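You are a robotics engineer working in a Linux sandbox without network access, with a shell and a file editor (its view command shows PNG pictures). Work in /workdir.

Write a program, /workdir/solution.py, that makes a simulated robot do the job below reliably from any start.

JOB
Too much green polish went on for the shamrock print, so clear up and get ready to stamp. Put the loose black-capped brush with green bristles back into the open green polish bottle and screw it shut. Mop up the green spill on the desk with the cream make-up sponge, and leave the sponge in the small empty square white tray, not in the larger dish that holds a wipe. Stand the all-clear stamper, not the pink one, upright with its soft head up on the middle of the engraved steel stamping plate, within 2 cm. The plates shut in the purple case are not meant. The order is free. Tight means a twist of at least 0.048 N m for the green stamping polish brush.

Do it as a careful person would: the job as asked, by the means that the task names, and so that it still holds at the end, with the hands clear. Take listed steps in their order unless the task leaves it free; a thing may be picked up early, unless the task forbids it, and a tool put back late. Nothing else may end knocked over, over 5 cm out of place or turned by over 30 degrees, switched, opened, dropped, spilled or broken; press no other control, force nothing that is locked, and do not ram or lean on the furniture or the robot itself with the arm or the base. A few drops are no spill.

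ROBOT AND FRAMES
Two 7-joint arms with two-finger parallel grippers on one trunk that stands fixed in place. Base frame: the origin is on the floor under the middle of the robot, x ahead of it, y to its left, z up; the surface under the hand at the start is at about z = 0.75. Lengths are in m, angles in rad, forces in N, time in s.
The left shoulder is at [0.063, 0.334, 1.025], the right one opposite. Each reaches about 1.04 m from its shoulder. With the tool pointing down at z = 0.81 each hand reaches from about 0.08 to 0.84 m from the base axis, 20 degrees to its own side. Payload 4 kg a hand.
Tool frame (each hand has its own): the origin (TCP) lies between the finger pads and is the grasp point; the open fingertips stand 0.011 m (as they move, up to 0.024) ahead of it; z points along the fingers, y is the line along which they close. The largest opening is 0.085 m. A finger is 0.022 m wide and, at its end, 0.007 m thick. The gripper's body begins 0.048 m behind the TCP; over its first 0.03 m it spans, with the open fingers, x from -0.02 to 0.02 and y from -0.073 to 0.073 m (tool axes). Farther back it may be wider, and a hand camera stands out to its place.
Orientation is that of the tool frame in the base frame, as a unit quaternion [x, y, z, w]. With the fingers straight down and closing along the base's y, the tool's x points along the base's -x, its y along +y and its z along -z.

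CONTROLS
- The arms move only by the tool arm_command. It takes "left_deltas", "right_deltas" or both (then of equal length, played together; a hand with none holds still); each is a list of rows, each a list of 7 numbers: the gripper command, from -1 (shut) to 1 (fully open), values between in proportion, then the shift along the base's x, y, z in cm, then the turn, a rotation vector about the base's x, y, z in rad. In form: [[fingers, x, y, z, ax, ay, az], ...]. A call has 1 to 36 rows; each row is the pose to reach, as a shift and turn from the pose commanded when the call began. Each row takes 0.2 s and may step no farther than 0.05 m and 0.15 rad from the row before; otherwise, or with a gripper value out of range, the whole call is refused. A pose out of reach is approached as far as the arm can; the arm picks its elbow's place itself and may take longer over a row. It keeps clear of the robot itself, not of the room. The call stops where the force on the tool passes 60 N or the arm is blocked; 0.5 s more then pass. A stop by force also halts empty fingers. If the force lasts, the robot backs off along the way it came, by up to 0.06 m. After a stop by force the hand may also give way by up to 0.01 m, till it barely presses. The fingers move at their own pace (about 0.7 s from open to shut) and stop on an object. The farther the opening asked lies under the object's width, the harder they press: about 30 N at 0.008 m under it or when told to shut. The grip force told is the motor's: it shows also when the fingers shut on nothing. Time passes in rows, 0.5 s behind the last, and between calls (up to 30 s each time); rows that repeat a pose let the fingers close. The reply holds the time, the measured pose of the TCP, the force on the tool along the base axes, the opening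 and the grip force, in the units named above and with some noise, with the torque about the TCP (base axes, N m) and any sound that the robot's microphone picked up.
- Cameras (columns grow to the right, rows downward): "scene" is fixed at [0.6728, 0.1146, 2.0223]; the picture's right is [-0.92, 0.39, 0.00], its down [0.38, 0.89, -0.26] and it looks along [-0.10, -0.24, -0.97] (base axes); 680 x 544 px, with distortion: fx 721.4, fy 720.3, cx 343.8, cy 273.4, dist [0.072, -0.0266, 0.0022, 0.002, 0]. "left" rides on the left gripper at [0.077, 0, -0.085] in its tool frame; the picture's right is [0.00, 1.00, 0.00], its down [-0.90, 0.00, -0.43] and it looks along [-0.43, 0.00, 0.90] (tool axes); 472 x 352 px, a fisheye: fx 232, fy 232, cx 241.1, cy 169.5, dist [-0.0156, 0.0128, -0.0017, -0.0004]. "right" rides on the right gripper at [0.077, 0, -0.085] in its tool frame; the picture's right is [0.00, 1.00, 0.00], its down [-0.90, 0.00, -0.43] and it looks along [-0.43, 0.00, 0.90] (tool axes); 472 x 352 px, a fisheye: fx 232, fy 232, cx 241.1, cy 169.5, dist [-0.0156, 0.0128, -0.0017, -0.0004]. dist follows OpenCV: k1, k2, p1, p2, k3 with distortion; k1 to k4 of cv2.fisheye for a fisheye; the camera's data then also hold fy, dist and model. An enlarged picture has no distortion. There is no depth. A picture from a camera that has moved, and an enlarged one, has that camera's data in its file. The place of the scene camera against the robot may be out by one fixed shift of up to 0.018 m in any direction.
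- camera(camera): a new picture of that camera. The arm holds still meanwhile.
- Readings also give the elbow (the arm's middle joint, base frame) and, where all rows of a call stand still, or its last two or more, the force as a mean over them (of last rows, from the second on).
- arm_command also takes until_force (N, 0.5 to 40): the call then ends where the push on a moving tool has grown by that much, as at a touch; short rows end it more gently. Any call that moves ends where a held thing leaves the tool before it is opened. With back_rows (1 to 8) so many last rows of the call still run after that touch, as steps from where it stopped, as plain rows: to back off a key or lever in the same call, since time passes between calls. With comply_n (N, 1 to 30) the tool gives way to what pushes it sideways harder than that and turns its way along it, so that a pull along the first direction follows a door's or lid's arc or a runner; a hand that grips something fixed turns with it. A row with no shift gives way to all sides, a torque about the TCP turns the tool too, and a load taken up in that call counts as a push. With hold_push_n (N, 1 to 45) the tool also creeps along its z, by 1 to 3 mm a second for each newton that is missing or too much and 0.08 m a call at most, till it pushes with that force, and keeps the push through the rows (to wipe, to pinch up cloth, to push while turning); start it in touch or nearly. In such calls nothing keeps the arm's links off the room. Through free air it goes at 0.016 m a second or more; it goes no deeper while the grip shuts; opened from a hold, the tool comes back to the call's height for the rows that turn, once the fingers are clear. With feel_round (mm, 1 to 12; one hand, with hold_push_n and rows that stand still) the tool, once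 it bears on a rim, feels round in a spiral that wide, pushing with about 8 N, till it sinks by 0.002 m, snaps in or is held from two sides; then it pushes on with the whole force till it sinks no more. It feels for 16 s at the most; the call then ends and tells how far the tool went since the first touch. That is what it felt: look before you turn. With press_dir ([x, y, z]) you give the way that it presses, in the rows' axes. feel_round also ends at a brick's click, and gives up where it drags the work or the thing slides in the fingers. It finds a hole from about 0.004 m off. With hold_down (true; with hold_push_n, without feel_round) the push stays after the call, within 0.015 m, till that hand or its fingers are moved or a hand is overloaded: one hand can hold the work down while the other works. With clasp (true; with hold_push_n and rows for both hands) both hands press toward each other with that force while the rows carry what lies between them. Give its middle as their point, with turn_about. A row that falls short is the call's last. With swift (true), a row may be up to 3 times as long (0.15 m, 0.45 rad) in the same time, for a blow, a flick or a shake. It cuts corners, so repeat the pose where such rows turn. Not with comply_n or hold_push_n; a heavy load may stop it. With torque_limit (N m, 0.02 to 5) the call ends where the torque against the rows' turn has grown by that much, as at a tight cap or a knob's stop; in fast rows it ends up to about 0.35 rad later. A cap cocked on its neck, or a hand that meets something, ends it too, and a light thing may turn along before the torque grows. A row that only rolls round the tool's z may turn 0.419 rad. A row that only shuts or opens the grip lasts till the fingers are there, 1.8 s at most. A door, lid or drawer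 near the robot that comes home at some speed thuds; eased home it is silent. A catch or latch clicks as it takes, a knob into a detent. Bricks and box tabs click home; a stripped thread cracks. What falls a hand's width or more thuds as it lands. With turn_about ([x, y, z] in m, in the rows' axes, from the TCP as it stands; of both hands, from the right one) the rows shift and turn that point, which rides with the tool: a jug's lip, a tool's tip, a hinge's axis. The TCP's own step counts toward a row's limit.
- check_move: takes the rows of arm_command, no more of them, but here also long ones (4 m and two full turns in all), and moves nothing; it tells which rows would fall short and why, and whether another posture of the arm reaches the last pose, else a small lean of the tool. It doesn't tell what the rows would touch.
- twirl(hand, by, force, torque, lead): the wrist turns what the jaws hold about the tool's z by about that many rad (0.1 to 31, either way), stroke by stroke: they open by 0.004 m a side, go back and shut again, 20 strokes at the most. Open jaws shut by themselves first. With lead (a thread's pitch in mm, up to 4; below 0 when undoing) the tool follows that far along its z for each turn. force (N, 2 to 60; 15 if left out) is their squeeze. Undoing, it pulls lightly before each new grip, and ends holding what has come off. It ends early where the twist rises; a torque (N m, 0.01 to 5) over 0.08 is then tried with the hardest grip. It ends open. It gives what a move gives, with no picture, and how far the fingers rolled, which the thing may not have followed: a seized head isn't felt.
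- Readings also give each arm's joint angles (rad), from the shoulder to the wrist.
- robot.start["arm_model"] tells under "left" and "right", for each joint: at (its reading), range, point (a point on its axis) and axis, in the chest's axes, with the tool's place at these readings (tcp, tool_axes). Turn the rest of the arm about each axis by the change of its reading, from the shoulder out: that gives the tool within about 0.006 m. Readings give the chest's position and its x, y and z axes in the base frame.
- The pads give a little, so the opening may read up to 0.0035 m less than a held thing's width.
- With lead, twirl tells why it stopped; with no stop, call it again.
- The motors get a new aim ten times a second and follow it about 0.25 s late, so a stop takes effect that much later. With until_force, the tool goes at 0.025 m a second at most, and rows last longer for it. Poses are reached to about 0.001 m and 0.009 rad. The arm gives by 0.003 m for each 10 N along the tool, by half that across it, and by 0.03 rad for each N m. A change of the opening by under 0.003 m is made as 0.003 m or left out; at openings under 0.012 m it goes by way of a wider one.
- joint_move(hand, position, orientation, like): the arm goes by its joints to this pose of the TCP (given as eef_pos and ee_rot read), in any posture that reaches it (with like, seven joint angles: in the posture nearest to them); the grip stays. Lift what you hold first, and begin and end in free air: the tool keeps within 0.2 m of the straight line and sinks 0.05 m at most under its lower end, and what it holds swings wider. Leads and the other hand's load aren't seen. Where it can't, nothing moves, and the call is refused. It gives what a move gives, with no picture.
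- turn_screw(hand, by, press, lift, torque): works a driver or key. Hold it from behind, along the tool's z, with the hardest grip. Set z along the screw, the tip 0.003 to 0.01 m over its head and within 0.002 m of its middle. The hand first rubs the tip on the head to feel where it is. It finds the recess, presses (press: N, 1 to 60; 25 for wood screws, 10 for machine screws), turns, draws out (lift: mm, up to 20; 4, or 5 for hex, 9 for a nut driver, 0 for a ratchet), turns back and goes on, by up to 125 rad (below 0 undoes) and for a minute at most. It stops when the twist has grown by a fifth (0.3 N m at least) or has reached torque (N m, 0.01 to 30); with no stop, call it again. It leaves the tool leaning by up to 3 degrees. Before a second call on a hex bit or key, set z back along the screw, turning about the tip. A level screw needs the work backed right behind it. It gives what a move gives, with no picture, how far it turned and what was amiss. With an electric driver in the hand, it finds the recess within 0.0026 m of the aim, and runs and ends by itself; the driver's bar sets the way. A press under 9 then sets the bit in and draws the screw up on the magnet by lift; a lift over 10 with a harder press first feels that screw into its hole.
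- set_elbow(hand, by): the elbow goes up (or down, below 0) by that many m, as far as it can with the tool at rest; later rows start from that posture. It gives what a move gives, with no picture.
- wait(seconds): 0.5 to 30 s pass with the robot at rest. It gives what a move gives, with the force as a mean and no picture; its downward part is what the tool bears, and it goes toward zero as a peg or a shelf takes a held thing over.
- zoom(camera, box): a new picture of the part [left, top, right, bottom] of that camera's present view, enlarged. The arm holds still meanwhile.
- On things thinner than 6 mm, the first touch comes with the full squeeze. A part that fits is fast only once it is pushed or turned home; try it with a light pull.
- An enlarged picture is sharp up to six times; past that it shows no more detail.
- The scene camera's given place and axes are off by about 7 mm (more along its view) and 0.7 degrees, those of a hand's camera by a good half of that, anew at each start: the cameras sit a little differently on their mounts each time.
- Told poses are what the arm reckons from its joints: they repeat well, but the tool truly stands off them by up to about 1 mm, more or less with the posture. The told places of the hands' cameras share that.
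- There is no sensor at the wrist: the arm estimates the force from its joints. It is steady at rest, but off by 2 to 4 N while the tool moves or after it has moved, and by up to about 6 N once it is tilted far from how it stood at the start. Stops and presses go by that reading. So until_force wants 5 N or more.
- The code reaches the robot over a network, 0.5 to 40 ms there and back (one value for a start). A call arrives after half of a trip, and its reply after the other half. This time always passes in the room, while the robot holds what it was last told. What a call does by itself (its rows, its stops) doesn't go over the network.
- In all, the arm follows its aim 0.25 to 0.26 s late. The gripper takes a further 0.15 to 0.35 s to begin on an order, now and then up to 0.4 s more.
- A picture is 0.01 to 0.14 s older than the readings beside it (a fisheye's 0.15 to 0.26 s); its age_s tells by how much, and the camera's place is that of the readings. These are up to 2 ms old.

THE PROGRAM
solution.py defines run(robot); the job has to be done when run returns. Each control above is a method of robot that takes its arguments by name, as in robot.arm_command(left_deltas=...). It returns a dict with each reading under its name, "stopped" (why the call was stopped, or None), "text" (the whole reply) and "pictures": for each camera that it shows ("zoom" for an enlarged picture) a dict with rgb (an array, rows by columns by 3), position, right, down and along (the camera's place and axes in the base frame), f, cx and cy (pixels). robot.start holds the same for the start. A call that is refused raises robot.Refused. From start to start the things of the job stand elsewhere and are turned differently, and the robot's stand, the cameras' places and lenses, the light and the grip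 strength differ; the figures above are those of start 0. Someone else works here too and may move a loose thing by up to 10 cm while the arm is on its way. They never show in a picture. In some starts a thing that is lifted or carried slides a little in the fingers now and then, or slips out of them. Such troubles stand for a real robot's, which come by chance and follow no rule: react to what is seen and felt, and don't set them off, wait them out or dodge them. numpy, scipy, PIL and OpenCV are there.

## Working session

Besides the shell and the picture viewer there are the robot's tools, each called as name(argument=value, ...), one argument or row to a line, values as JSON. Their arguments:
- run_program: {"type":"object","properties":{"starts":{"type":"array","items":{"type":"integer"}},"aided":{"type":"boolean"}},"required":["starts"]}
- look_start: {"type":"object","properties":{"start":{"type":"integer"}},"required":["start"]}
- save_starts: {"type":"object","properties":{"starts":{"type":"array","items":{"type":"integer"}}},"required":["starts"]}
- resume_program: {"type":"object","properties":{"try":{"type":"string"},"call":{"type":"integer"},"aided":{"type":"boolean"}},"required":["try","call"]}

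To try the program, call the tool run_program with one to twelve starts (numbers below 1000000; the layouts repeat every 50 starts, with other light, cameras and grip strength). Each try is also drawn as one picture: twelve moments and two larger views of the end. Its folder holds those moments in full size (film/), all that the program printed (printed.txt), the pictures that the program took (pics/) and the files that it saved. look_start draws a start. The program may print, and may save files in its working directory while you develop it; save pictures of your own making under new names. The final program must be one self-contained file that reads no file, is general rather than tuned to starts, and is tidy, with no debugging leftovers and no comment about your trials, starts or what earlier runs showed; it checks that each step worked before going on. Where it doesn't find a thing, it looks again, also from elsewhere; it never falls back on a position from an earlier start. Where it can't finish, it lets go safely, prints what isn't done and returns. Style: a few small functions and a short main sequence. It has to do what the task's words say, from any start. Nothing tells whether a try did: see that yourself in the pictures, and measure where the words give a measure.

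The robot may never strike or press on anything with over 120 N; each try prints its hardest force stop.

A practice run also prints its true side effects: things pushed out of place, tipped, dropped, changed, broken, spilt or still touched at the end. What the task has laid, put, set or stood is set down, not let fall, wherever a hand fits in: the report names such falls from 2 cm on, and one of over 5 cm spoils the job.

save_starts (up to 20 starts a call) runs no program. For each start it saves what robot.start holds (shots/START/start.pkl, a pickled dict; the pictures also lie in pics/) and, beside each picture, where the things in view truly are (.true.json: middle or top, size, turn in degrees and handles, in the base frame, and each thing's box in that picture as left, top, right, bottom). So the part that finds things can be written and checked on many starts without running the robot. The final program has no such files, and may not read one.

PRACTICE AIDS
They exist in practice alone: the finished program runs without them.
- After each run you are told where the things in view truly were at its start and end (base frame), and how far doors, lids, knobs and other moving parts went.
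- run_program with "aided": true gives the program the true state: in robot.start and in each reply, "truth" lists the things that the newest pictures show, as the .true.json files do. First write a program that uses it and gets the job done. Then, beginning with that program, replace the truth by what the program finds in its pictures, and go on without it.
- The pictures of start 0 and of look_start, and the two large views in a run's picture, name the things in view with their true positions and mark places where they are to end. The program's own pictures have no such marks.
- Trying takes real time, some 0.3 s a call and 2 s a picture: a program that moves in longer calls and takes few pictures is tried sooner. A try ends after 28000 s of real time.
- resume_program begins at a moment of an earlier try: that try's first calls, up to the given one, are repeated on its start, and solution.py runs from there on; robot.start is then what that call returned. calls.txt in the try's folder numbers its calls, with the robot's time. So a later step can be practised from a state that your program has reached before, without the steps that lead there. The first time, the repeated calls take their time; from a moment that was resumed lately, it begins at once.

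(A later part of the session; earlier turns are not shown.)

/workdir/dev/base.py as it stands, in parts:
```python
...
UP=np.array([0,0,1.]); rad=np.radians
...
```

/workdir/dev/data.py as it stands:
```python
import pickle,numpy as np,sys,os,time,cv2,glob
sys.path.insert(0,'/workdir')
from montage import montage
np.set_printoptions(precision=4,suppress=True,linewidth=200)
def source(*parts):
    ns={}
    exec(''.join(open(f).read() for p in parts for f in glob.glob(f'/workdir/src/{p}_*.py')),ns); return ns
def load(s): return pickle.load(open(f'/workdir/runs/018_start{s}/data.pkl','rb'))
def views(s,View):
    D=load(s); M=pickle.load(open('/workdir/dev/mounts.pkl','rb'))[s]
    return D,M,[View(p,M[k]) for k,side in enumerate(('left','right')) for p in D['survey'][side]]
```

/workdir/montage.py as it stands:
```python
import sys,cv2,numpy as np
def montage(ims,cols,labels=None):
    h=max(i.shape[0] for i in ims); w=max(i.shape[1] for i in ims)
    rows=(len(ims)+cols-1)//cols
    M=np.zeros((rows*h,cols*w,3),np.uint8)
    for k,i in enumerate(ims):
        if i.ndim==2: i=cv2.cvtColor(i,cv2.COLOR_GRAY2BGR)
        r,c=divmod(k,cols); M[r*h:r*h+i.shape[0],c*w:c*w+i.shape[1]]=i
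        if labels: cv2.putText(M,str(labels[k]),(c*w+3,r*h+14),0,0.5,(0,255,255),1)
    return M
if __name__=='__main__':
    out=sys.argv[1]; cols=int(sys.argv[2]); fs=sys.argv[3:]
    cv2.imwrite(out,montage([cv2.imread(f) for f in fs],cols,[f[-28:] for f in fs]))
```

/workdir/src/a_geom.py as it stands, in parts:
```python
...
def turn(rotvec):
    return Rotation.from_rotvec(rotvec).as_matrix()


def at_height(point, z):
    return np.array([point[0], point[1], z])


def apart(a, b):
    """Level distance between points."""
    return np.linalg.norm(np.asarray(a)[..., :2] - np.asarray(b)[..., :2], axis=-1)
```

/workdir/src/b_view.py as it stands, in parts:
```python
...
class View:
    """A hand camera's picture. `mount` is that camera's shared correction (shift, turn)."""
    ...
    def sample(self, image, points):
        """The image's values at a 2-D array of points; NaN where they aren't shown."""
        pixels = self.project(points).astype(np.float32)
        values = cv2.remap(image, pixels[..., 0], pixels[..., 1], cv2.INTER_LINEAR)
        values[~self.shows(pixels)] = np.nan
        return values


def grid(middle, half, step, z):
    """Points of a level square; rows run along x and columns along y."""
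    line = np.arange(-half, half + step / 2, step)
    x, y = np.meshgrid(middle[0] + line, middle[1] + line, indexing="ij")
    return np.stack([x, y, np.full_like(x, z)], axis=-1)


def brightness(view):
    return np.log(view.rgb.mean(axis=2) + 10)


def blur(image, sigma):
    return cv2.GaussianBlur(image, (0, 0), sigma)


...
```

```bash
cd /workdir/dev; cat > t8.py <<'E'
from data import *
import warnings; warnings.simplefilter('ignore')
G=source('a','b','c','d'); globals().update(G)
ims=[]
DD=[views(s,View) for s in range(4,16)]
def show(a): return np.clip(128+np.nan_to_num(a)*250,0,255).astype(np.uint8)
for close in (0,1):
  for z in (0.788,0.791,0.794,0.797,0.800,0.803):
    A=[]
    for D,M,V in DD:
        c=D['truth']['nail stamper']['centre']; P=grid(c,0.03,0.0002,z)
        for v in ([View(D['close']['nail stamper']['zoom'],M[1])] if close else V):
            t=v.sample(brightness(v),P)
            if np.isfinite(t).all(): A.append(t-t[130:170,130:170].mean())
    a=np.mean(A,0); ims.append(show(a))
    r=np.hypot(*(np.indices(a.shape)-150))*0.2
    print(close,z,np.round([a[(r>k)&(r<=k+1)].mean() for k in range(8,22)],2))
for n,z,yaw in (('spring stamping plate',0.754,None),('bead tray',0.761,None)):
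  for close in (0,1):
    A=[]
    for D,M,V in DD:
        t=D['truth'][n]; P=grid([0,0],0.075,0.0005,0)@turn(rad(t['yaw'])*UP).T+at_height(t['centre'],z)
        for v in ([View(D['close'][n if 'tray' in n else 'green stamping polish brush']['zoom'],M[1])] if close else V):
            A.append(v.sample(brightness(v),P)-np.median(brightness(v)))
    a=np.nanmedian(A,0); ims.append(show(a-np.nanmedian(a)))
    if 'plate' in n:
        print(np.round(np.nanmean(a[:,110:190],1)[[*range(14,40,2),*range(262,288,2)]],2)); print(np.round(np.nanmean(a[60:240],0)[[*range(74,100,2),*range(202,228,2)]],2))
    else: print(np.round(np.nanmean(a[110:190],0)[[*range(74,126,2)]],2))
cv2.imwrite('../view/a.png',montage(ims,6))
E
python t8.py
```

```text
0 0.788 [ 0.01  0.   -0.01 -0.02 -0.03 -0.02 -0.   -0.01 -0.06 -0.13 -0.19 -0.22 -0.24 -0.24]
0 0.791 [ 0.01 -0.01 -0.03 -0.05 -0.07 -0.05 -0.01 -0.01 -0.06 -0.14 -0.19 -0.21 -0.21 -0.22]
0 0.794 [ 0.01 -0.01 -0.03 -0.06 -0.08 -0.07 -0.05 -0.04 -0.08 -0.14 -0.18 -0.19 -0.2  -0.2 ]
0 0.797 [ 0.   -0.01 -0.03 -0.06 -0.08 -0.09 -0.08 -0.08 -0.11 -0.14 -0.16 -0.18 -0.18 -0.19]
0 0.8 [ 0.01 -0.   -0.02 -0.05 -0.08 -0.09 -0.09 -0.1  -0.12 -0.14 -0.15 -0.16 -0.16 -0.16]
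0 0.803 [ 0.   -0.01 -0.03 -0.05 -0.07 -0.07 -0.08 -0.09 -0.11 -0.13 -0.14 -0.15 -0.15 -0.14]
1 0.788 [-0.02 -0.02 -0.04 -0.06 -0.05 -0.    0.01 -0.03 -0.07 -0.13 -0.2  -0.25 -0.26 -0.26]
1 0.791 [ 0.   -0.01 -0.03 -0.07 -0.1  -0.07 -0.01 -0.   -0.07 -0.16 -0.23 -0.25 -0.26 -0.27]
1 0.794 [ 0.02 -0.   -0.04 -0.07 -0.11 -0.1  -0.04 -0.03 -0.09 -0.17 -0.21 -0.24 -0.26 -0.27]
1 0.797 [ 0.01 -0.01 -0.04 -0.07 -0.09 -0.11 -0.11 -0.09 -0.11 -0.15 -0.19 -0.22 -0.24 -0.25]
1 0.8 [-0.   -0.02 -0.04 -0.06 -0.1  -0.14 -0.14 -0.14 -0.14 -0.14 -0.17 -0.2  -0.22 -0.25]
1 0.803 [-0.02 -0.03 -0.05 -0.1  -0.13 -0.15 -0.16 -0.17 -0.17 -0.17 -0.17 -0.19 -0.22 -0.24]
[ 0.05  0.08  0.08  0.09  0.12  0.19  0.25  0.29  0.27  0.2   0.1   0.04  0.02 -0.62 -0.54 -0.23  0.07  0.28  0.36  0.31  0.2   0.06 -0.02 -0.03 -0.03 -0.03]
[-0.02 -0.03 -0.03  0.    0.09  0.21  0.3   0.26  0.14 -0.13 -0.41 -0.57 -0.55 -0.07 -0.05  0.01  0.13  0.23  0.23  0.17  0.06 -0.03 -0.06 -0.05 -0.04 -0.03]
[ 0.16  0.16  0.13  0.13  0.09  0.03  0.43  0.45  0.33 -0.57 -0.93 -0.94 -0.66 -0.87 -0.73 -0.41  0.    0.09  0.46  0.49  0.3   0.06  0.05  0.05  0.06  0.06]
[ 0.11  0.11  0.1   0.1   0.09  0.15  0.49  0.5   0.38 -0.29 -0.59 -0.76 -0.87 -0.71 -0.94 -0.92 -0.68  0.38  0.43  0.35  0.05  0.03  0.05  0.07  0.07  0.08]
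[ 0.11  0.09  0.06  0.04  0.01 -0.    0.01  0.08  0.17  0.25  0.25  0.24  0.23  0.23  0.25  0.26  0.27  0.28  0.28  0.29  0.29  0.3   0.3   0.31  0.32  0.32]
[-0.04 -0.05 -0.06 -0.09 -0.14 -0.22 -0.27 -0.09  0.05  0.14  0.09  0.03  0.01  0.02  0.04  0.06  0.07  0.08  0.09  0.1   0.11  0.12  0.12  0.12  0.13  0.13]
```

View /workdir/view/a.png

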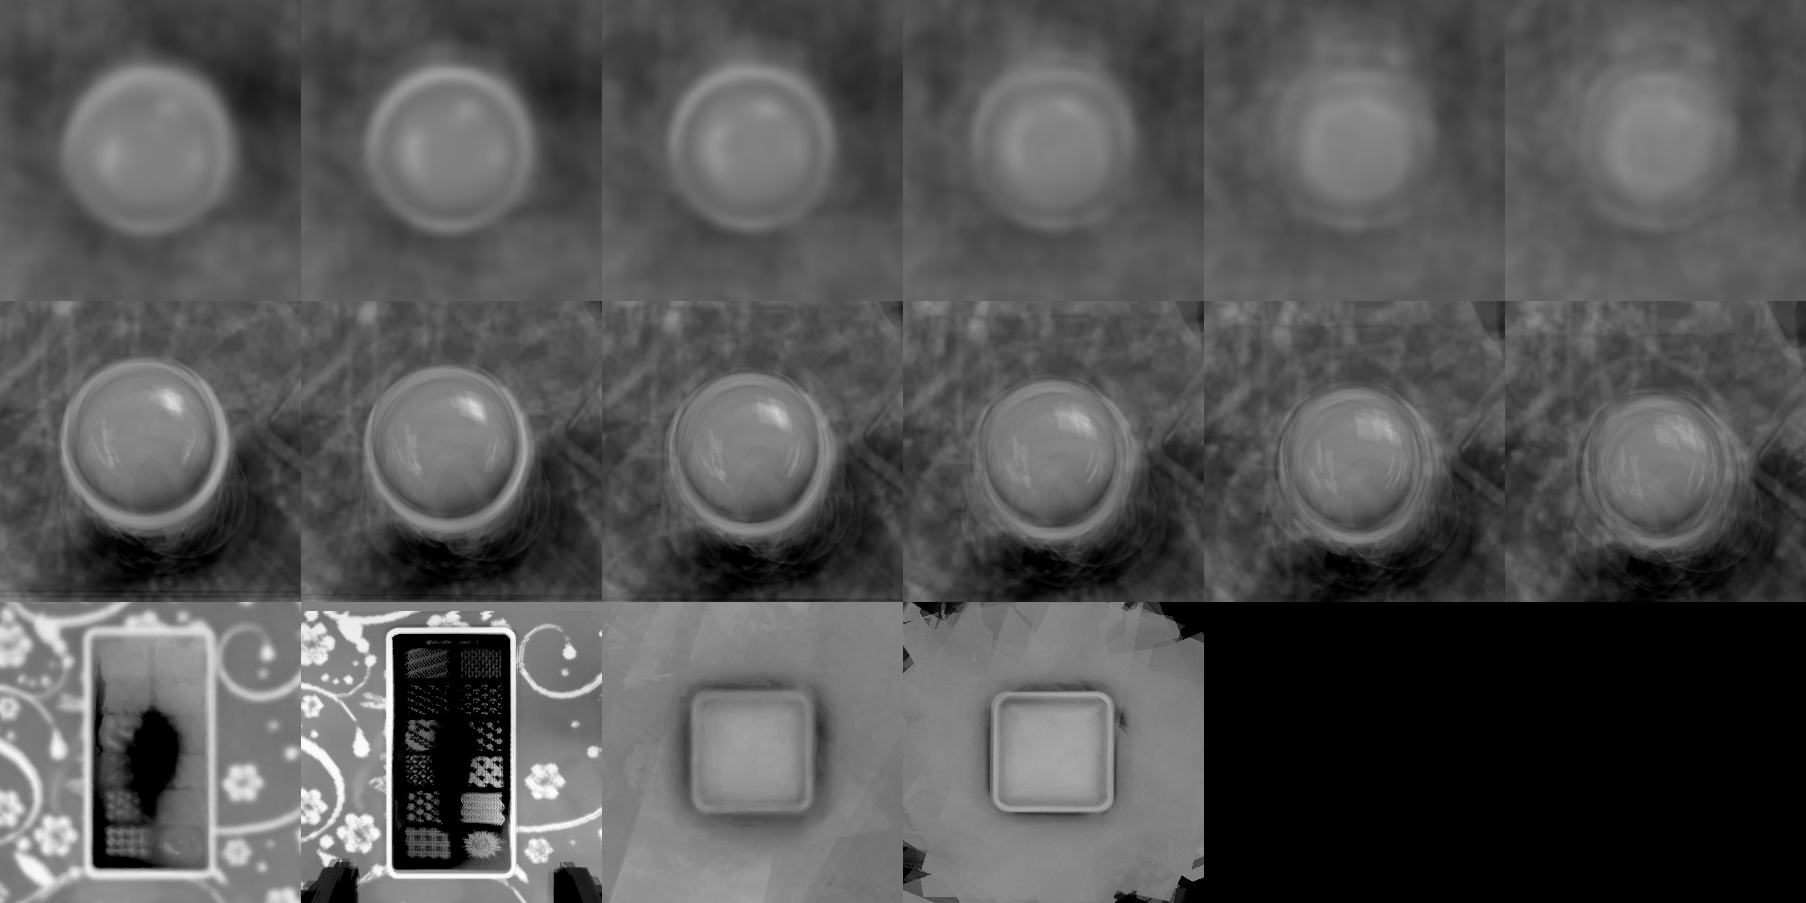

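```bash
cd /workdir; cat > src/d_rim.py <<'E'
def merged(views, colour, points):
    """The views' median of a colour at these points."""
    layers = np.ma.masked_invalid([view.sample(colour(view), points) for view in views])
    return np.ma.median(layers, axis=0).filled(0).astype(np.float32)


EPS=0.02; W=0.0018; OUT=0.6; ADD=1
def rims(views, near, half, step, z, size, corner, angles):
    """Poses of pale rims at height z that run round a rounded rectangle, the likeliest first, with their scores."""
    points = grid(near, half, step, z)
    slopes = []
    for view in views:
        top = view.sample(blur(brightness(view), 0.5 if view.fisheye else 1.5), points)
        slope = np.array(np.gradient(top, step * 1000))
        slopes.append(slope / np.sqrt((slope ** 2).sum(axis=0) + EPS ** 2))
    seen = np.isfinite(slopes).sum(axis=0)
    slope = (np.nansum(slopes, axis=0) / (seen + ADD) * (len(views) + ADD) / len(views)).astype(np.float32)
    local = grid([0, 0], step * round((np.hypot(*size) / 2 + 0.005) / step), step, 0)
    scores = []
    for angle in angles:
        over = np.abs(local @ turn(angle * UP))[..., :2] - (np.array(size) / 2 - corner)
        off = np.linalg.norm(np.maximum(over, 0), axis=-1) + np.minimum(over.max(axis=-1), 0) - corner
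        ideal = np.array(np.gradient(np.exp(-(off / W) ** 2))) * np.where(off > 0, OUT, 1 - OUT)
        ideal /= np.hypot(*ideal).sum()
        scores.append(sum(cv2.filter2D(s, -1, k, borderType=cv2.BORDER_CONSTANT) for s, k in zip(slope, ideal)))
    best = np.max(scores, axis=0)
    peaks = np.argwhere((best == cv2.dilate(best, np.ones((round(0.04 / step),) * 2))) & (best > 0.03))
    found = [(np.r_[points[i, j, :2], angles[np.argmax([s[i, j] for s in scores])]], best[i, j]) for i, j in peaks]
    return sorted(found, key=lambda each: -each[1])


E
cat > dev/t7.py <<'E'
from data import *
import warnings; warnings.simplefilter('ignore')
G=source('a','b','c','d'); globals().update(G)
K={'nail stamper':(0.791,(0.030,0.030),0.015,[0.]),'bead tray':(0.761,(0.058,0.058),0.006,rad(np.arange(0,90,5))),'spring stamping plate':(0.754,(0.122,0.062),0.004,rad(np.arange(0,180,3)))}
DD=[views(s,View) for s in range(4,16)]
def sep(f,c,tol):
    a=[q for p,q in f if apart(p,c)<tol]; b=[q for p,q in f if apart(p,c)>=tol]
    return (max(a,default=0),max(b,default=0))
for eps,w,out in eval(sys.argv[1]):
  G.update(EPS=eps,W=w,OUT=out); print(eps,w,out)
  for n,k in K.items():
    if n[0] not in sys.argv[2]: continue
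    A=[];B=[]
    for D,M,V in DD:
        c=np.array(D['truth'][n]['centre'][:2])
        A.append(sep(rims(V,[0.6,-0.1],0.38,0.0012,*k),c,0.005))
        v=View(D['close'][n if 'plate' not in n else 'green stamping polish brush']['zoom'],M[1])
        B.append(sep(rims([v],c,0.08,0.0006,*k),c,0.005))
    for X in (A,B): print('  ',n[:6],' '.join(f"{a*100:.0f}/{b*100:.0f}" for a,b in X),'worst',round(min(a/b for a,b in X),2))
E
cd dev; python t7.py "[(0.02,0.0018,0.6)]" nbs;  python t7.py "[(0.008,0.0018,0.6),(0.008,0.0024,0.6),(0.02,0.0024,0.6),(0.008,0.0024,0.8)]" nb
```

```text
0.02 0.0018 0.6
   nail s 35/19 18/19 41/20 54/21 47/17 53/20 39/20 20/20 41/19 33/20 33/19 22/18 worst 0.94
   nail s 24/35 29/22 40/30 47/19 36/25 38/25 46/32 23/23 38/27 38/21 36/33 32/21 worst 0.7
   bead t 34/20 40/22 37/22 33/21 45/19 48/22 17/22 41/20 36/21 48/20 41/20 20/23 worst 0.78
   bead t 64/24 57/21 53/23 50/18 51/21 63/20 34/18 65/21 55/23 49/20 60/22 51/18 worst 1.91
   spring 61/28 60/28 68/30 61/27 64/28 59/25 56/25 63/27 69/30 66/29 67/30 57/28 worst 2.01
   spring 72/30 65/28 66/26 63/27 61/27 57/27 63/27 66/28 69/28 65/28 66/28 65/28 worst 2.08
0.008 0.0018 0.6
   nail s 36/21 18/21 42/20 56/24 50/18 55/21 40/22 20/24 44/24 34/22 34/20 24/19 worst 0.85
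   nail s 24/37 28/23 41/33 48/22 35/26 38/27 47/34 23/25 38/29 38/22 36/32 33/22 worst 0.64
   bead t 35/25 45/26 42/26 38/27 50/25 54/27 18/27 47/24 43/25 54/24 45/25 21/27 worst 0.68
   bead t 65/26 58/22 53/26 51/22 52/24 65/21 33/20 66/23 56/24 49/22 61/25 51/19 worst 1.6
0.008 0.0024 0.6
   nail s 31/24 14/22 32/21 50/24 45/20 51/21 38/20 16/27 38/26 29/24 28/23 19/20 worst 0.6
   nail s 0/29 0/23 31/27 38/21 23/24 30/23 34/31 22/25 29/25 27/20 26/28 23/22 worst 0.0
   bead t 35/26 43/27 39/28 33/28 41/26 46/27 0/27 45/25 40/26 45/27 39/27 0/27 worst 0.0
   bead t 43/23 35/20 28/22 27/20 26/24 37/17 0/25 37/18 33/21 0/25 34/20 26/19 worst 0.0
0.02 0.0024 0.6
   nail s 30/22 14/21 32/20 49/22 43/18 49/19 37/19 16/22 36/22 28/22 28/21 19/19 worst 0.67
   nail s 0/27 21/19 30/24 37/18 24/22 31/21 34/29 21/22 29/22 27/19 27/26 23/19 worst 0.0
   bead t 35/22 38/23 35/23 28/22 38/20 41/22 11/23 39/21 34/21 40/21 35/22 0/21 worst 0.0
   bead t 43/21 36/18 30/19 29/17 29/21 38/16 0/20 38/16 34/20 26/18 36/18 28/18 worst 0.0
0.008 0.0024 0.8
   nail s 40/36 0/34 41/31 61/30 53/29 60/30 46/29 16/37 48/37 32/34 34/31 19/32 worst 0.0
   nail s 0/25 30/28 44/27 53/27 34/33 45/31 46/34 0/28 44/23 39/24 39/32 34/25 worst 0.0
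   bead t 53/35 53/35 46/35 39/34 44/34 50/34 14/34 52/32 46/31 49/35 43/34 0/36 worst 0.0
   bead t 39/30 30/27 0/26 0/26 0/31 33/26 0/28 31/22 29/26 0/26 0/30 0/28 worst 0.0
```

```bash
cd /workdir/dev; cat > t9.py <<'E'
from data import *
import warnings; warnings.simplefilter('ignore')
G=source('a','b','c','d'); globals().update(G)
np.set_printoptions(precision=2,linewidth=250)
DD=[views(s,View) for s in range(4,16)]
step=0.0004; L=grid([0,0],0.022,step,0); r=np.hypot(L[...,0],L[...,1])*1000; u=L[...,:2]*1000/np.maximum(r,1e-6)[...,None]
def prof(v,c,z):
    t=v.sample(blur(brightness(v),1.0),L+at_height(c,z)); g=np.stack(np.gradient(t,step*1000),-1); g=g/np.sqrt((g**2).sum(-1,keepdims=True)+0.02**2)
    a=(g*u).sum(-1); m=(g**2).sum(-1); b=2*a*a-m
    return np.array([[x[(r>k)&(r<=k+.75)].mean() for k in np.arange(6,20,.75)] for x in (a,b,m)])
for z in (0.789,0.791,0.793):
  P=[];E=[]
  for D,M,V in DD:
    v=View(D['close']['nail stamper']['zoom'],M[1]); c=np.array(D['truth']['nail stamper']['centre'][:2])
    best=max(((prof(v,c+[dx,dy],z),dx,dy) for dx in np.arange(-3,3.1,.5)/1000 for dy in np.arange(-3,3.1,.5)/1000),key=lambda p:p[0][1,7:14].mean())
    P.append(best[0]); E.append(best[1:])
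  print(z,np.round(np.array(E)*1000,1).tolist())
print(np.arange(6,20,.75)); print(np.mean(P,0)); print(np.std(P,0))
E
python t9.py
```

```text
0.789 [[-3.0, -1.5], [-1.0, -1.5], [-3.0, -2.0], [-2.0, -1.5], [-2.5, -0.5], [-2.0, -1.0], [-2.5, -2.0], [-3.0, 0.0], [-3.0, 0.0], [-3.0, -2.5], [-3.0, -0.5], [-3.0, -2.0]]
0.791 [[-2.0, -1.0], [0.0, -2.0], [-2.0, -1.5], [-1.5, -0.5], [-1.5, -1.0], [0.5, -1.5], [-1.5, -1.0], [-2.5, 0.0], [-2.0, 0.0], [-2.5, -2.0], [-1.5, 0.0], [-3.0, -1.5]]
0.793 [[-1.0, 0.0], [0.5, -1.5], [-1.0, -1.5], [0.5, 0.5], [-1.0, -1.0], [1.0, -2.0], [0.0, -0.5], [-1.5, 0.0], [-0.5, 0.0], [-1.5, -1.5], [-0.5, -0.5], [-1.5, -1.0]]
[ 6.    6.75  7.5   8.25  9.    9.75 10.5  11.25 12.   12.75 13.5  14.25 15.   15.75 16.5  17.25 18.   18.75 19.5 ]
[[ 0.02 -0.   -0.07 -0.13 -0.21 -0.39 -0.47 -0.55 -0.6  -0.42  0.09  0.36  0.06 -0.44 -0.39 -0.2  -0.13 -0.11 -0.06]
 [ 0.03  0.04  0.08  0.1   0.16  0.25  0.29  0.36  0.52  0.64  0.64  0.77  0.76  0.68  0.42  0.2   0.11  0.1   0.09]
 [ 0.44  0.48  0.51  0.55  0.58  0.64  0.63  0.67  0.76  0.86  0.85  0.9   0.87  0.87  0.75  0.64  0.61  0.63  0.63]]
[[0.09 0.14 0.15 0.14 0.17 0.1  0.07 0.08 0.12 0.13 0.37 0.24 0.15 0.37 0.23 0.12 0.09 0.07 0.1 ]
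 [0.08 0.07 0.07 0.08 0.09 0.07 0.08 0.07 0.07 0.06 0.14 0.06 0.1  0.12 0.14 0.1  0.08 0.08 0.1 ]
 [0.08 0.07 0.05 0.06 0.11 0.09 0.1  0.07 0.06 0.04 0.06 0.03 0.07 0.08 0.1  0.08 0.09 0.08 0.07]]
```

```bash
cd /workdir; cat > src/d_rim.py <<'E'
def merged(views, colour, points):
    """The views' median of a colour at these points."""
    layers = np.ma.masked_invalid([view.sample(colour(view), points) for view in views])
    return np.ma.median(layers, axis=0).filled(0).astype(np.float32)


EPS=0.02; W=0.0016; BAND=0.003; MIX=0.5; ADD=1
def rims(views, near, half, step, z, size, corner, angles):
    """Poses of pale rims at height z that run round a rounded rectangle, the likeliest first, with their scores."""
    points = grid(near, half, step, z)
    edges = []
    for view in views:
        top = view.sample(blur(brightness(view), 0.5 if view.fisheye else 1.0), points)
        dx, dy = np.gradient(top, step * 1000)
        dx, dy = np.array([dx, dy]) / np.sqrt(dx ** 2 + dy ** 2 + EPS ** 2)
        edges.append([dx, dy, dx ** 2 - dy ** 2, 2 * dx * dy])
    edges = np.nansum(edges, axis=0) / np.maximum(np.isfinite(edges).sum(axis=0), min(2, len(views)))
    local = grid([0, 0], step * round((np.hypot(*size) / 2 + 0.005) / step), step, 0)
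    scores = []
    for angle in angles:
        over = np.abs(local @ turn(angle * UP))[..., :2] - (np.array(size) / 2 - corner)
        off = np.linalg.norm(np.maximum(over, 0), axis=-1) + np.minimum(over.max(axis=-1), 0) - corner
        nx, ny = np.gradient(off, step)
        ridge, band = -off * np.exp(-(off / W) ** 2), np.exp(-(off / BAND) ** 2)
        ridge, band = MIX*ridge / np.abs(ridge).sum(), (1-MIX)*band / band.sum()
        ideal = [ridge * nx, ridge * ny, band * (nx ** 2 - ny ** 2), band * 2 * nx * ny]
        scores.append(sum(cv2.filter2D(e.astype(np.float32), -1, k, borderType=cv2.BORDER_CONSTANT) for e, k in zip(edges, ideal)))
    best = np.max(scores, axis=0)
    peaks = np.argwhere((best == cv2.dilate(best, np.ones((round(0.04 / step),) * 2))) & (best > 0.03))
    found = [(np.r_[points[i, j, :2], angles[np.argmax([s[i, j] for s in scores])]], best[i, j]) for i, j in peaks]
    return sorted(found, key=lambda each: -each[1])


E
cd dev; sed -i 's/for eps,w,out in/for eps,w,band,mix in/; s/G.update(EPS=eps,W=w,OUT=out); print(eps,w,out)/G.update(EPS=eps,W=w,BAND=band,MIX=mix); print(eps,w,band,mix)/; s/(0.791,(0.030,0.030),0.015,/(0.792,(0.0295,0.0295),0.01475,/; s/0.08,0.0006/0.08,0.0005/' t7.py;  python t7.py "[(0.02,0.0016,0.003,0),(0.02,0.0016,0.003,0.5),(0.02,0.0016,0.003,1),(0.01,0.0016,0.003,0.4)]" nb
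```

```text
0.02 0.0016 0.003 0
   nail s 47/38 42/35 51/46 54/43 52/36 50/44 52/46 49/41 51/48 49/41 45/35 47/44 worst 1.06
   nail s 58/41 56/28 56/19 58/37 58/29 59/25 56/20 50/22 62/30 58/26 60/35 55/20 worst 1.39
   bead t 55/41 48/38 45/41 43/43 54/35 52/40 49/42 48/45 47/49 54/39 51/41 44/42 worst 0.96
   bead t 69/25 68/16 66/18 68/19 69/17 70/23 67/16 67/20 65/21 67/21 67/19 66/17 worst 2.7
0.02 0.0016 0.003 0.5
   nail s 38/30 27/29 50/30 53/31 48/26 50/29 46/29 32/24 44/23 41/24 42/29 37/33 worst 0.95
   nail s 38/39 38/23 42/24 45/21 42/21 40/23 44/22 30/19 43/28 40/24 40/36 37/18 worst 0.97
   bead t 40/28 42/30 40/26 38/26 49/22 51/23 32/25 43/26 39/33 50/25 47/26 32/31 worst 1.04
   bead t 68/22 63/16 59/18 58/15 61/17 69/21 50/14 68/20 60/20 58/19 62/18 59/16 worst 3.03
0.02 0.0016 0.003 1
   nail s 30/26 13/26 48/27 54/28 45/22 51/27 41/28 15/25 37/22 33/24 40/24 27/25 worst 0.51
   nail s 18/37 0/21 28/28 32/25 26/22 22/25 33/28 20/20 24/28 23/23 21/38 20/20 worst 0.0
   bead t 25/19 37/23 38/24 35/21 46/23 51/26 18/22 41/20 35/22 48/18 45/21 22/25 worst 0.83
   bead t 67/23 60/19 52/22 51/18 54/19 68/22 34/16 69/22 56/21 51/20 59/20 52/18 worst 2.12
0.01 0.0016 0.003 0.4
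   nail s 45/35 36/34 54/33 57/33 53/29 55/31 52/31 41/25 50/27 48/29 46/32 45/38 worst 1.07
   nail s 44/41 43/24 46/24 49/25 47/22 46/24 49/22 34/21 48/30 45/26 46/35 42/20 worst 1.09
   bead t 49/32 51/33 48/30 46/30 57/27 60/28 40/29 52/31 48/37 58/29 56/30 40/35 worst 1.16
   bead t 72/23 68/16 64/18 64/17 66/18 74/23 57/14 72/21 65/21 63/20 67/20 63/16 worst 3.1
```

```bash
cd /workdir; cat dev/kin.py; python -c "
import pickle;s=pickle.load(open('shots/0/start.pkl','rb'))
for j in s['arm_model']['right']['joints'] if 'joints' in s['arm_model']['right'] else s['arm_model']['right']: print(j)
print(s.keys())"; for e in 5 6 7 8 9 10; do echo "#### e$e"; cat dev/e$e.py; done
```

```text
import numpy as np,pickle
from scipy.spatial.transform import Rotation as Rot
np.set_printoptions(precision=3,suppress=True,linewidth=200)
st=pickle.load(open('/workdir/shots/0/start.pkl','rb'))
CH=np.array([0,0,1.0248])
def rot(a,t):
    K=np.array([[0,-a[2],a[1]],[a[2],0,-a[0]],[-a[1],a[0],0]]); return np.eye(3)+np.sin(t)*K+(1-np.cos(t))*K@K
class Arm:
    def __init__(s,h):
        m=st['arm_model'][h]; s.q0=np.array(m['at']); s.P=np.array(m['point'])+CH; s.A=np.array(m['axis']); s.A/=np.linalg.norm(s.A,axis=1)[:,None]
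        s.t=np.array(m['tcp'])+CH; s.R=np.array(m['tool_axes']).T; s.lim=np.array(m['range'])
    def fk(s,q):
        R=np.eye(3); t=np.zeros(3); P=[];A=[]
        for i in range(7):
            P.append(R@s.P[i]+t); A.append(R@s.A[i])
            r=rot(s.A[i],q[i]-s.q0[i]); t=R@(s.P[i]-r@s.P[i])+t; R=R@r
        return R@s.t+t,R@s.R,np.array(P),np.array(A)
    def ik(s,p,R,q,it=100):
        q=np.array(q,float)
        for _ in range(it):
            t,Q,P,A=s.fk(q); e=np.r_[p-t,0.3*Rot.from_matrix(R@Q.T).as_rotvec()]
            if np.linalg.norm(e)<1e-4: break
            J=np.r_[np.cross(A,t-P).T,0.3*A.T]
            d=J.T@np.linalg.solve(J@J.T+1e-4*np.eye(6),e); d*=min(1,0.3/np.abs(d).max())
            q=np.clip(q+d,s.lim[:,0]+0.02,s.lim[:,1]-0.02)
        return q,np.linalg.norm(e)
def tool(heading, lean, up=True):
    h=np.array([np.cos(heading),np.sin(heading),0]); z=np.sin(lean)*h+np.cos(lean)*np.array([0,0,-1.])
    x=np.cos(lean)*h+np.sin(lean)*np.array([0,0,1.])
    if not up: x=-x
    return np.stack([x,np.cross(z,x),z],1)
at
range
point
axis
slides
tcp
tool_axes
dict_keys(['stopped', 'text', 'clock', 'left_eef_pos', 'left_ee_rot', 'left_wrist_force', 'left_moment', 'left_opening', 'left_grip_force', 'left_joint angles', 'left_elbow', 'right_eef_pos', 'right_ee_rot', 'right_wrist_force', 'right_moment', 'right_opening', 'right_grip_force', 'right_joint angles', 'right_elbow', 'chest position', 'chest axes', 'pictures', 'arm_model'])
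#### e5
def run(robot):
    L,R=Hand(robot,'left'),Hand(robot,'right')
    Hand.last=robot.wait(seconds=0.5); R.gap=0.035
    mouth=np.array([0.656,-0.233,0.786])
    def look():
        L.shot(); print('   ',[(t['name'][-6:],t['centre'],t['yaw'],t['tilt'],t['foot_top_z']) for t in Hand.last['truth'] if 'green' in t['name'] or t['name']=='stamping polish bottle' and t['centre'][2]<0.77])
    R.move([0.656,-0.233,0.85],tool(rad(90)),gap=0.03)
    R.move([0.656,-0.233,0.813],tool(rad(90)),step=0.01)
    for k in range(4):
        R.grip(0.0)
        R.move(hold=3,hold_push_n=12); print(R.pos,R.read('moment'))
        for j in range(3):
            R.move(R.pos,turn([0,0,-1.0])@R.rot,hold=2,hold_push_n=12); print(R.pos,R.read('moment')); look()
        R.grip(0.03)
        R.move([0.656,-0.233,0.813],tool(rad(90)))
    c0=L.shot(); zoom_at(robot,'left',c0,mouth+UP*0.0,40)
#### e6
def run(robot):
    L,R=Hand(robot,'left'),Hand(robot,'right')
    Hand.last=robot.wait(seconds=0.5); R.gap=0.03
    def look():
        L.shot(); t=[t for t in Hand.last['truth'] if 'green' in t['name'] or t['name']=='stamping polish bottle' and t['centre'][2]<0.77]
        print('   rel',(t[1]['yaw']-t[0]['yaw'])%360,t[0]['yaw'],t[0]['centre'],t[1]['foot_top_z']); return t[0]['centre']
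    def twist(push,N=36):
        g=float(np.clip(R.gap/0.0425-1,-1,1)); m=[];f=[]
        kw=dict(hold_push_n=push) if push else {}
        for i in range(N):
            r=R.call('arm_command',right_deltas=[[g,0,0,0,0,0,-0.05],[g,0,0,0,0,0,-0.1]]+[[g,0,0,0,0,0,-0.1]]*3,**kw)
            m.append(R.read('moment')[2]); f.append(R.read('wrist_force')[2])
        print('push',push,'mz',np.mean(m).round(3),'+-',(np.std(m)/np.sqrt(N)).round(3),'sd',np.std(m).round(3),'fz',np.mean(f).round(1),m[:12])
    c=look()
    for push in [0,8,14,22,30]:
        R.move([c[0],c[1],0.813],tool(rad(130)),quiet=True)
        if push: R.grip(0.0); R.move(hold=3,hold_push_n=push,quiet=True)
        twist(push)
        c=look(); R.grip(0.03)
#### e7
def run(robot):
    L,R=Hand(robot,'left'),Hand(robot,'right')
    Hand.last=robot.wait(seconds=0.5); R.gap=0.03
    def look():
        L.shot(); t=[t for t in Hand.last['truth'] if 'green' in t['name'] or t['name']=='stamping polish bottle' and t['centre'][0]<0.8]
        print('   rel',(t[1]['yaw']-t[0]['yaw'])%360,t[0]['yaw'],t[0]['centre'],t[1]['foot_top_z']); return t[0]['centre']
    c=look()
    R.move([c[0],c[1],0.813],tool(rad(60)),quiet=True); R.grip(0)
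    L.move([0.5,0.1,1.0],tool(rad(-45)),quiet=True)
    L.move([0.57,-0.09,0.88],tool(rad(-45),rad(88)),quiet=True)
    R.move(R.pos+UP*0.12,quiet=True); R.move([0.64,-0.16,0.93],quiet=True)
    c=np.array(look()); c[2]=0.878
    L.move(c-0.014*level(rad(-45)),tool(rad(-45),rad(90)),gap=0.05,step=0.02,quiet=True); L.grip(0); look()
    assert L.read('opening')>0.02
    def tw(**kw):
        r=R.call('twirl',hand='right',**kw); print(kw,[l for l in r['text'].split('\n') if not l.startswith(('left','right','chest','clock'))]); look()
    tw(by=1.0,force=15,torque=0.05,lead=2.7)
    tw(by=1.0,force=15,torque=0.08,lead=2.7)
    tw(by=-1.5,force=15,lead=-2.7)
    for t in [0.02,0.03,0.04,0.05,0.06,0.08,0.12]:
        tw(by=2.0,force=15,torque=t,lead=2.7)
#### e8
def run(robot):
    L,R=Hand(robot,'left'),Hand(robot,'right')
    Hand.last=robot.wait(seconds=0.5); R.gap=0.0
    def look():
        L.shot(); t=[t for t in Hand.last['truth'] if 'green' in t['name'] or t['name']=='stamping polish bottle' and t['centre'][0]<0.8]
        print('   rel',(t[1]['yaw']-t[0]['yaw'])%360,t[0]['yaw'],t[0]['centre'],t[1]['foot_top_z'],'tcp',R.pos,split(R.rot),R.read('wrist_force')); return t[0]['centre']
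    c=look()
    R.grip(0.03); look()
    R.move([c[0],c[1],0.813],tool(rad(60))); look()
    R.move([c[0],c[1],0.813],tool(rad(60))); look()
#### e9
def run(robot):
    L,R=Hand(robot,'left'),Hand(robot,'right')
    sc=robot.start['pictures']['scene']
    t=truth(robot.start,'make-up sponge'); c=np.array(t['centre']); K=np.array(t['corners']); e=K[1]-K[0]; a=np.arctan2(e[1],e[0])
    v=top_view(sc,c+[0,-0.12,0],0.08,0.001,0.75).astype(int); m=(v[...,1]-np.maximum(v[...,0],v[...,2]))>20
    spill=np.r_[np.argwhere(m).mean(0)*0.001-0.08+c[:2]+[0,-0.12],0.75]; print(spill,m.sum(),a)
    L.home(); R.home(); L.move([0.35,0.42,1.02],quiet=True)
    c[2]=0.75; a=rad(wrap(2*(a-0.0))/2*180/np.pi)
    T=tool(a)
    R.move(c+UP*0.09,T,gap=0.055); R.move(c+UP*0.032,T,step=0.015)
    n=[0]
    def look(name):
        z=zoom_at(robot,'scene',sc,spill,50); r=robot.camera(camera='right'); zoom_at(robot,'right',r['pictures']['right'],R.pos-UP*0.03,75); print(name,truth(r,'make-up sponge'),[t['name'] for t in r['truth']][:0])
    R.grip(0.020); R.move(c+UP*0.06,T); look('held')
    R.move(spill+UP*0.05,T)
    for z in [0.032,0.030,0.028]:
        R.move(spill+UP*z,T,step=0.005,hold=3)
    R.move(spill+UP*0.07,T); look('dab')
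    R.move(spill+UP*0.029,T,step=0.01)
    for dx,dy in [(0.015,0),(0.015,0.015),(-0.015,0.015),(-0.015,-0.015),(0.015,-0.015),(0.015,0),(0,0)]:
        R.move(spill+[dx,dy,0.029],T,step=0.005)
    R.move(spill+UP*0.08,T); look('wipe')
#### e10
def run(robot):
    L,R=Hand(robot,'left'),Hand(robot,'right')
    Hand.last=robot.wait(seconds=0.5); R.gap=0.020
    spill=np.array([0.5214,0.0337,0.75]); T=tool(split(R.rot)[0]); n=[0]
    def look():
        R.move(spill+UP*0.08-T[:,0]*0.085,T,quiet=True)
        z=zoom_at(robot,'right',R.shot(),spill,80); v=top_view(z,spill,0.06,0.0003,0.75)
        cv2.imwrite(f'view/mop{n[0]}.png',v[:,:,::-1]); n[0]+=1
        v=v.astype(float); m=(v[...,1]-np.maximum(v[...,0],v[...,2]))>5
        print(m.sum(),np.argwhere(m).mean(0)*0.0003-0.06 if m.any() else None)
        return np.r_[np.argwhere(m).mean(0)*0.0003-0.06+spill[:2],0.75] if m.any() else spill
    p=look()
    R.move(p+UP*0.05,T,quiet=True); R.move(p+UP*0.029,T,step=0.007,hold=8,quiet=True); R.move(p+UP*0.05,T,quiet=True)
    p=look()
    R.move(p+UP*0.05,T,quiet=True); R.move(p+UP*0.029,T,step=0.007,quiet=True)
    for dx in [0.015,-0.015,0.015,0]: R.move(p+T[:,0]*dx+UP*0.029,T,step=0.005,quiet=True)
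    R.move(p+UP*0.05,T,quiet=True); look()
```

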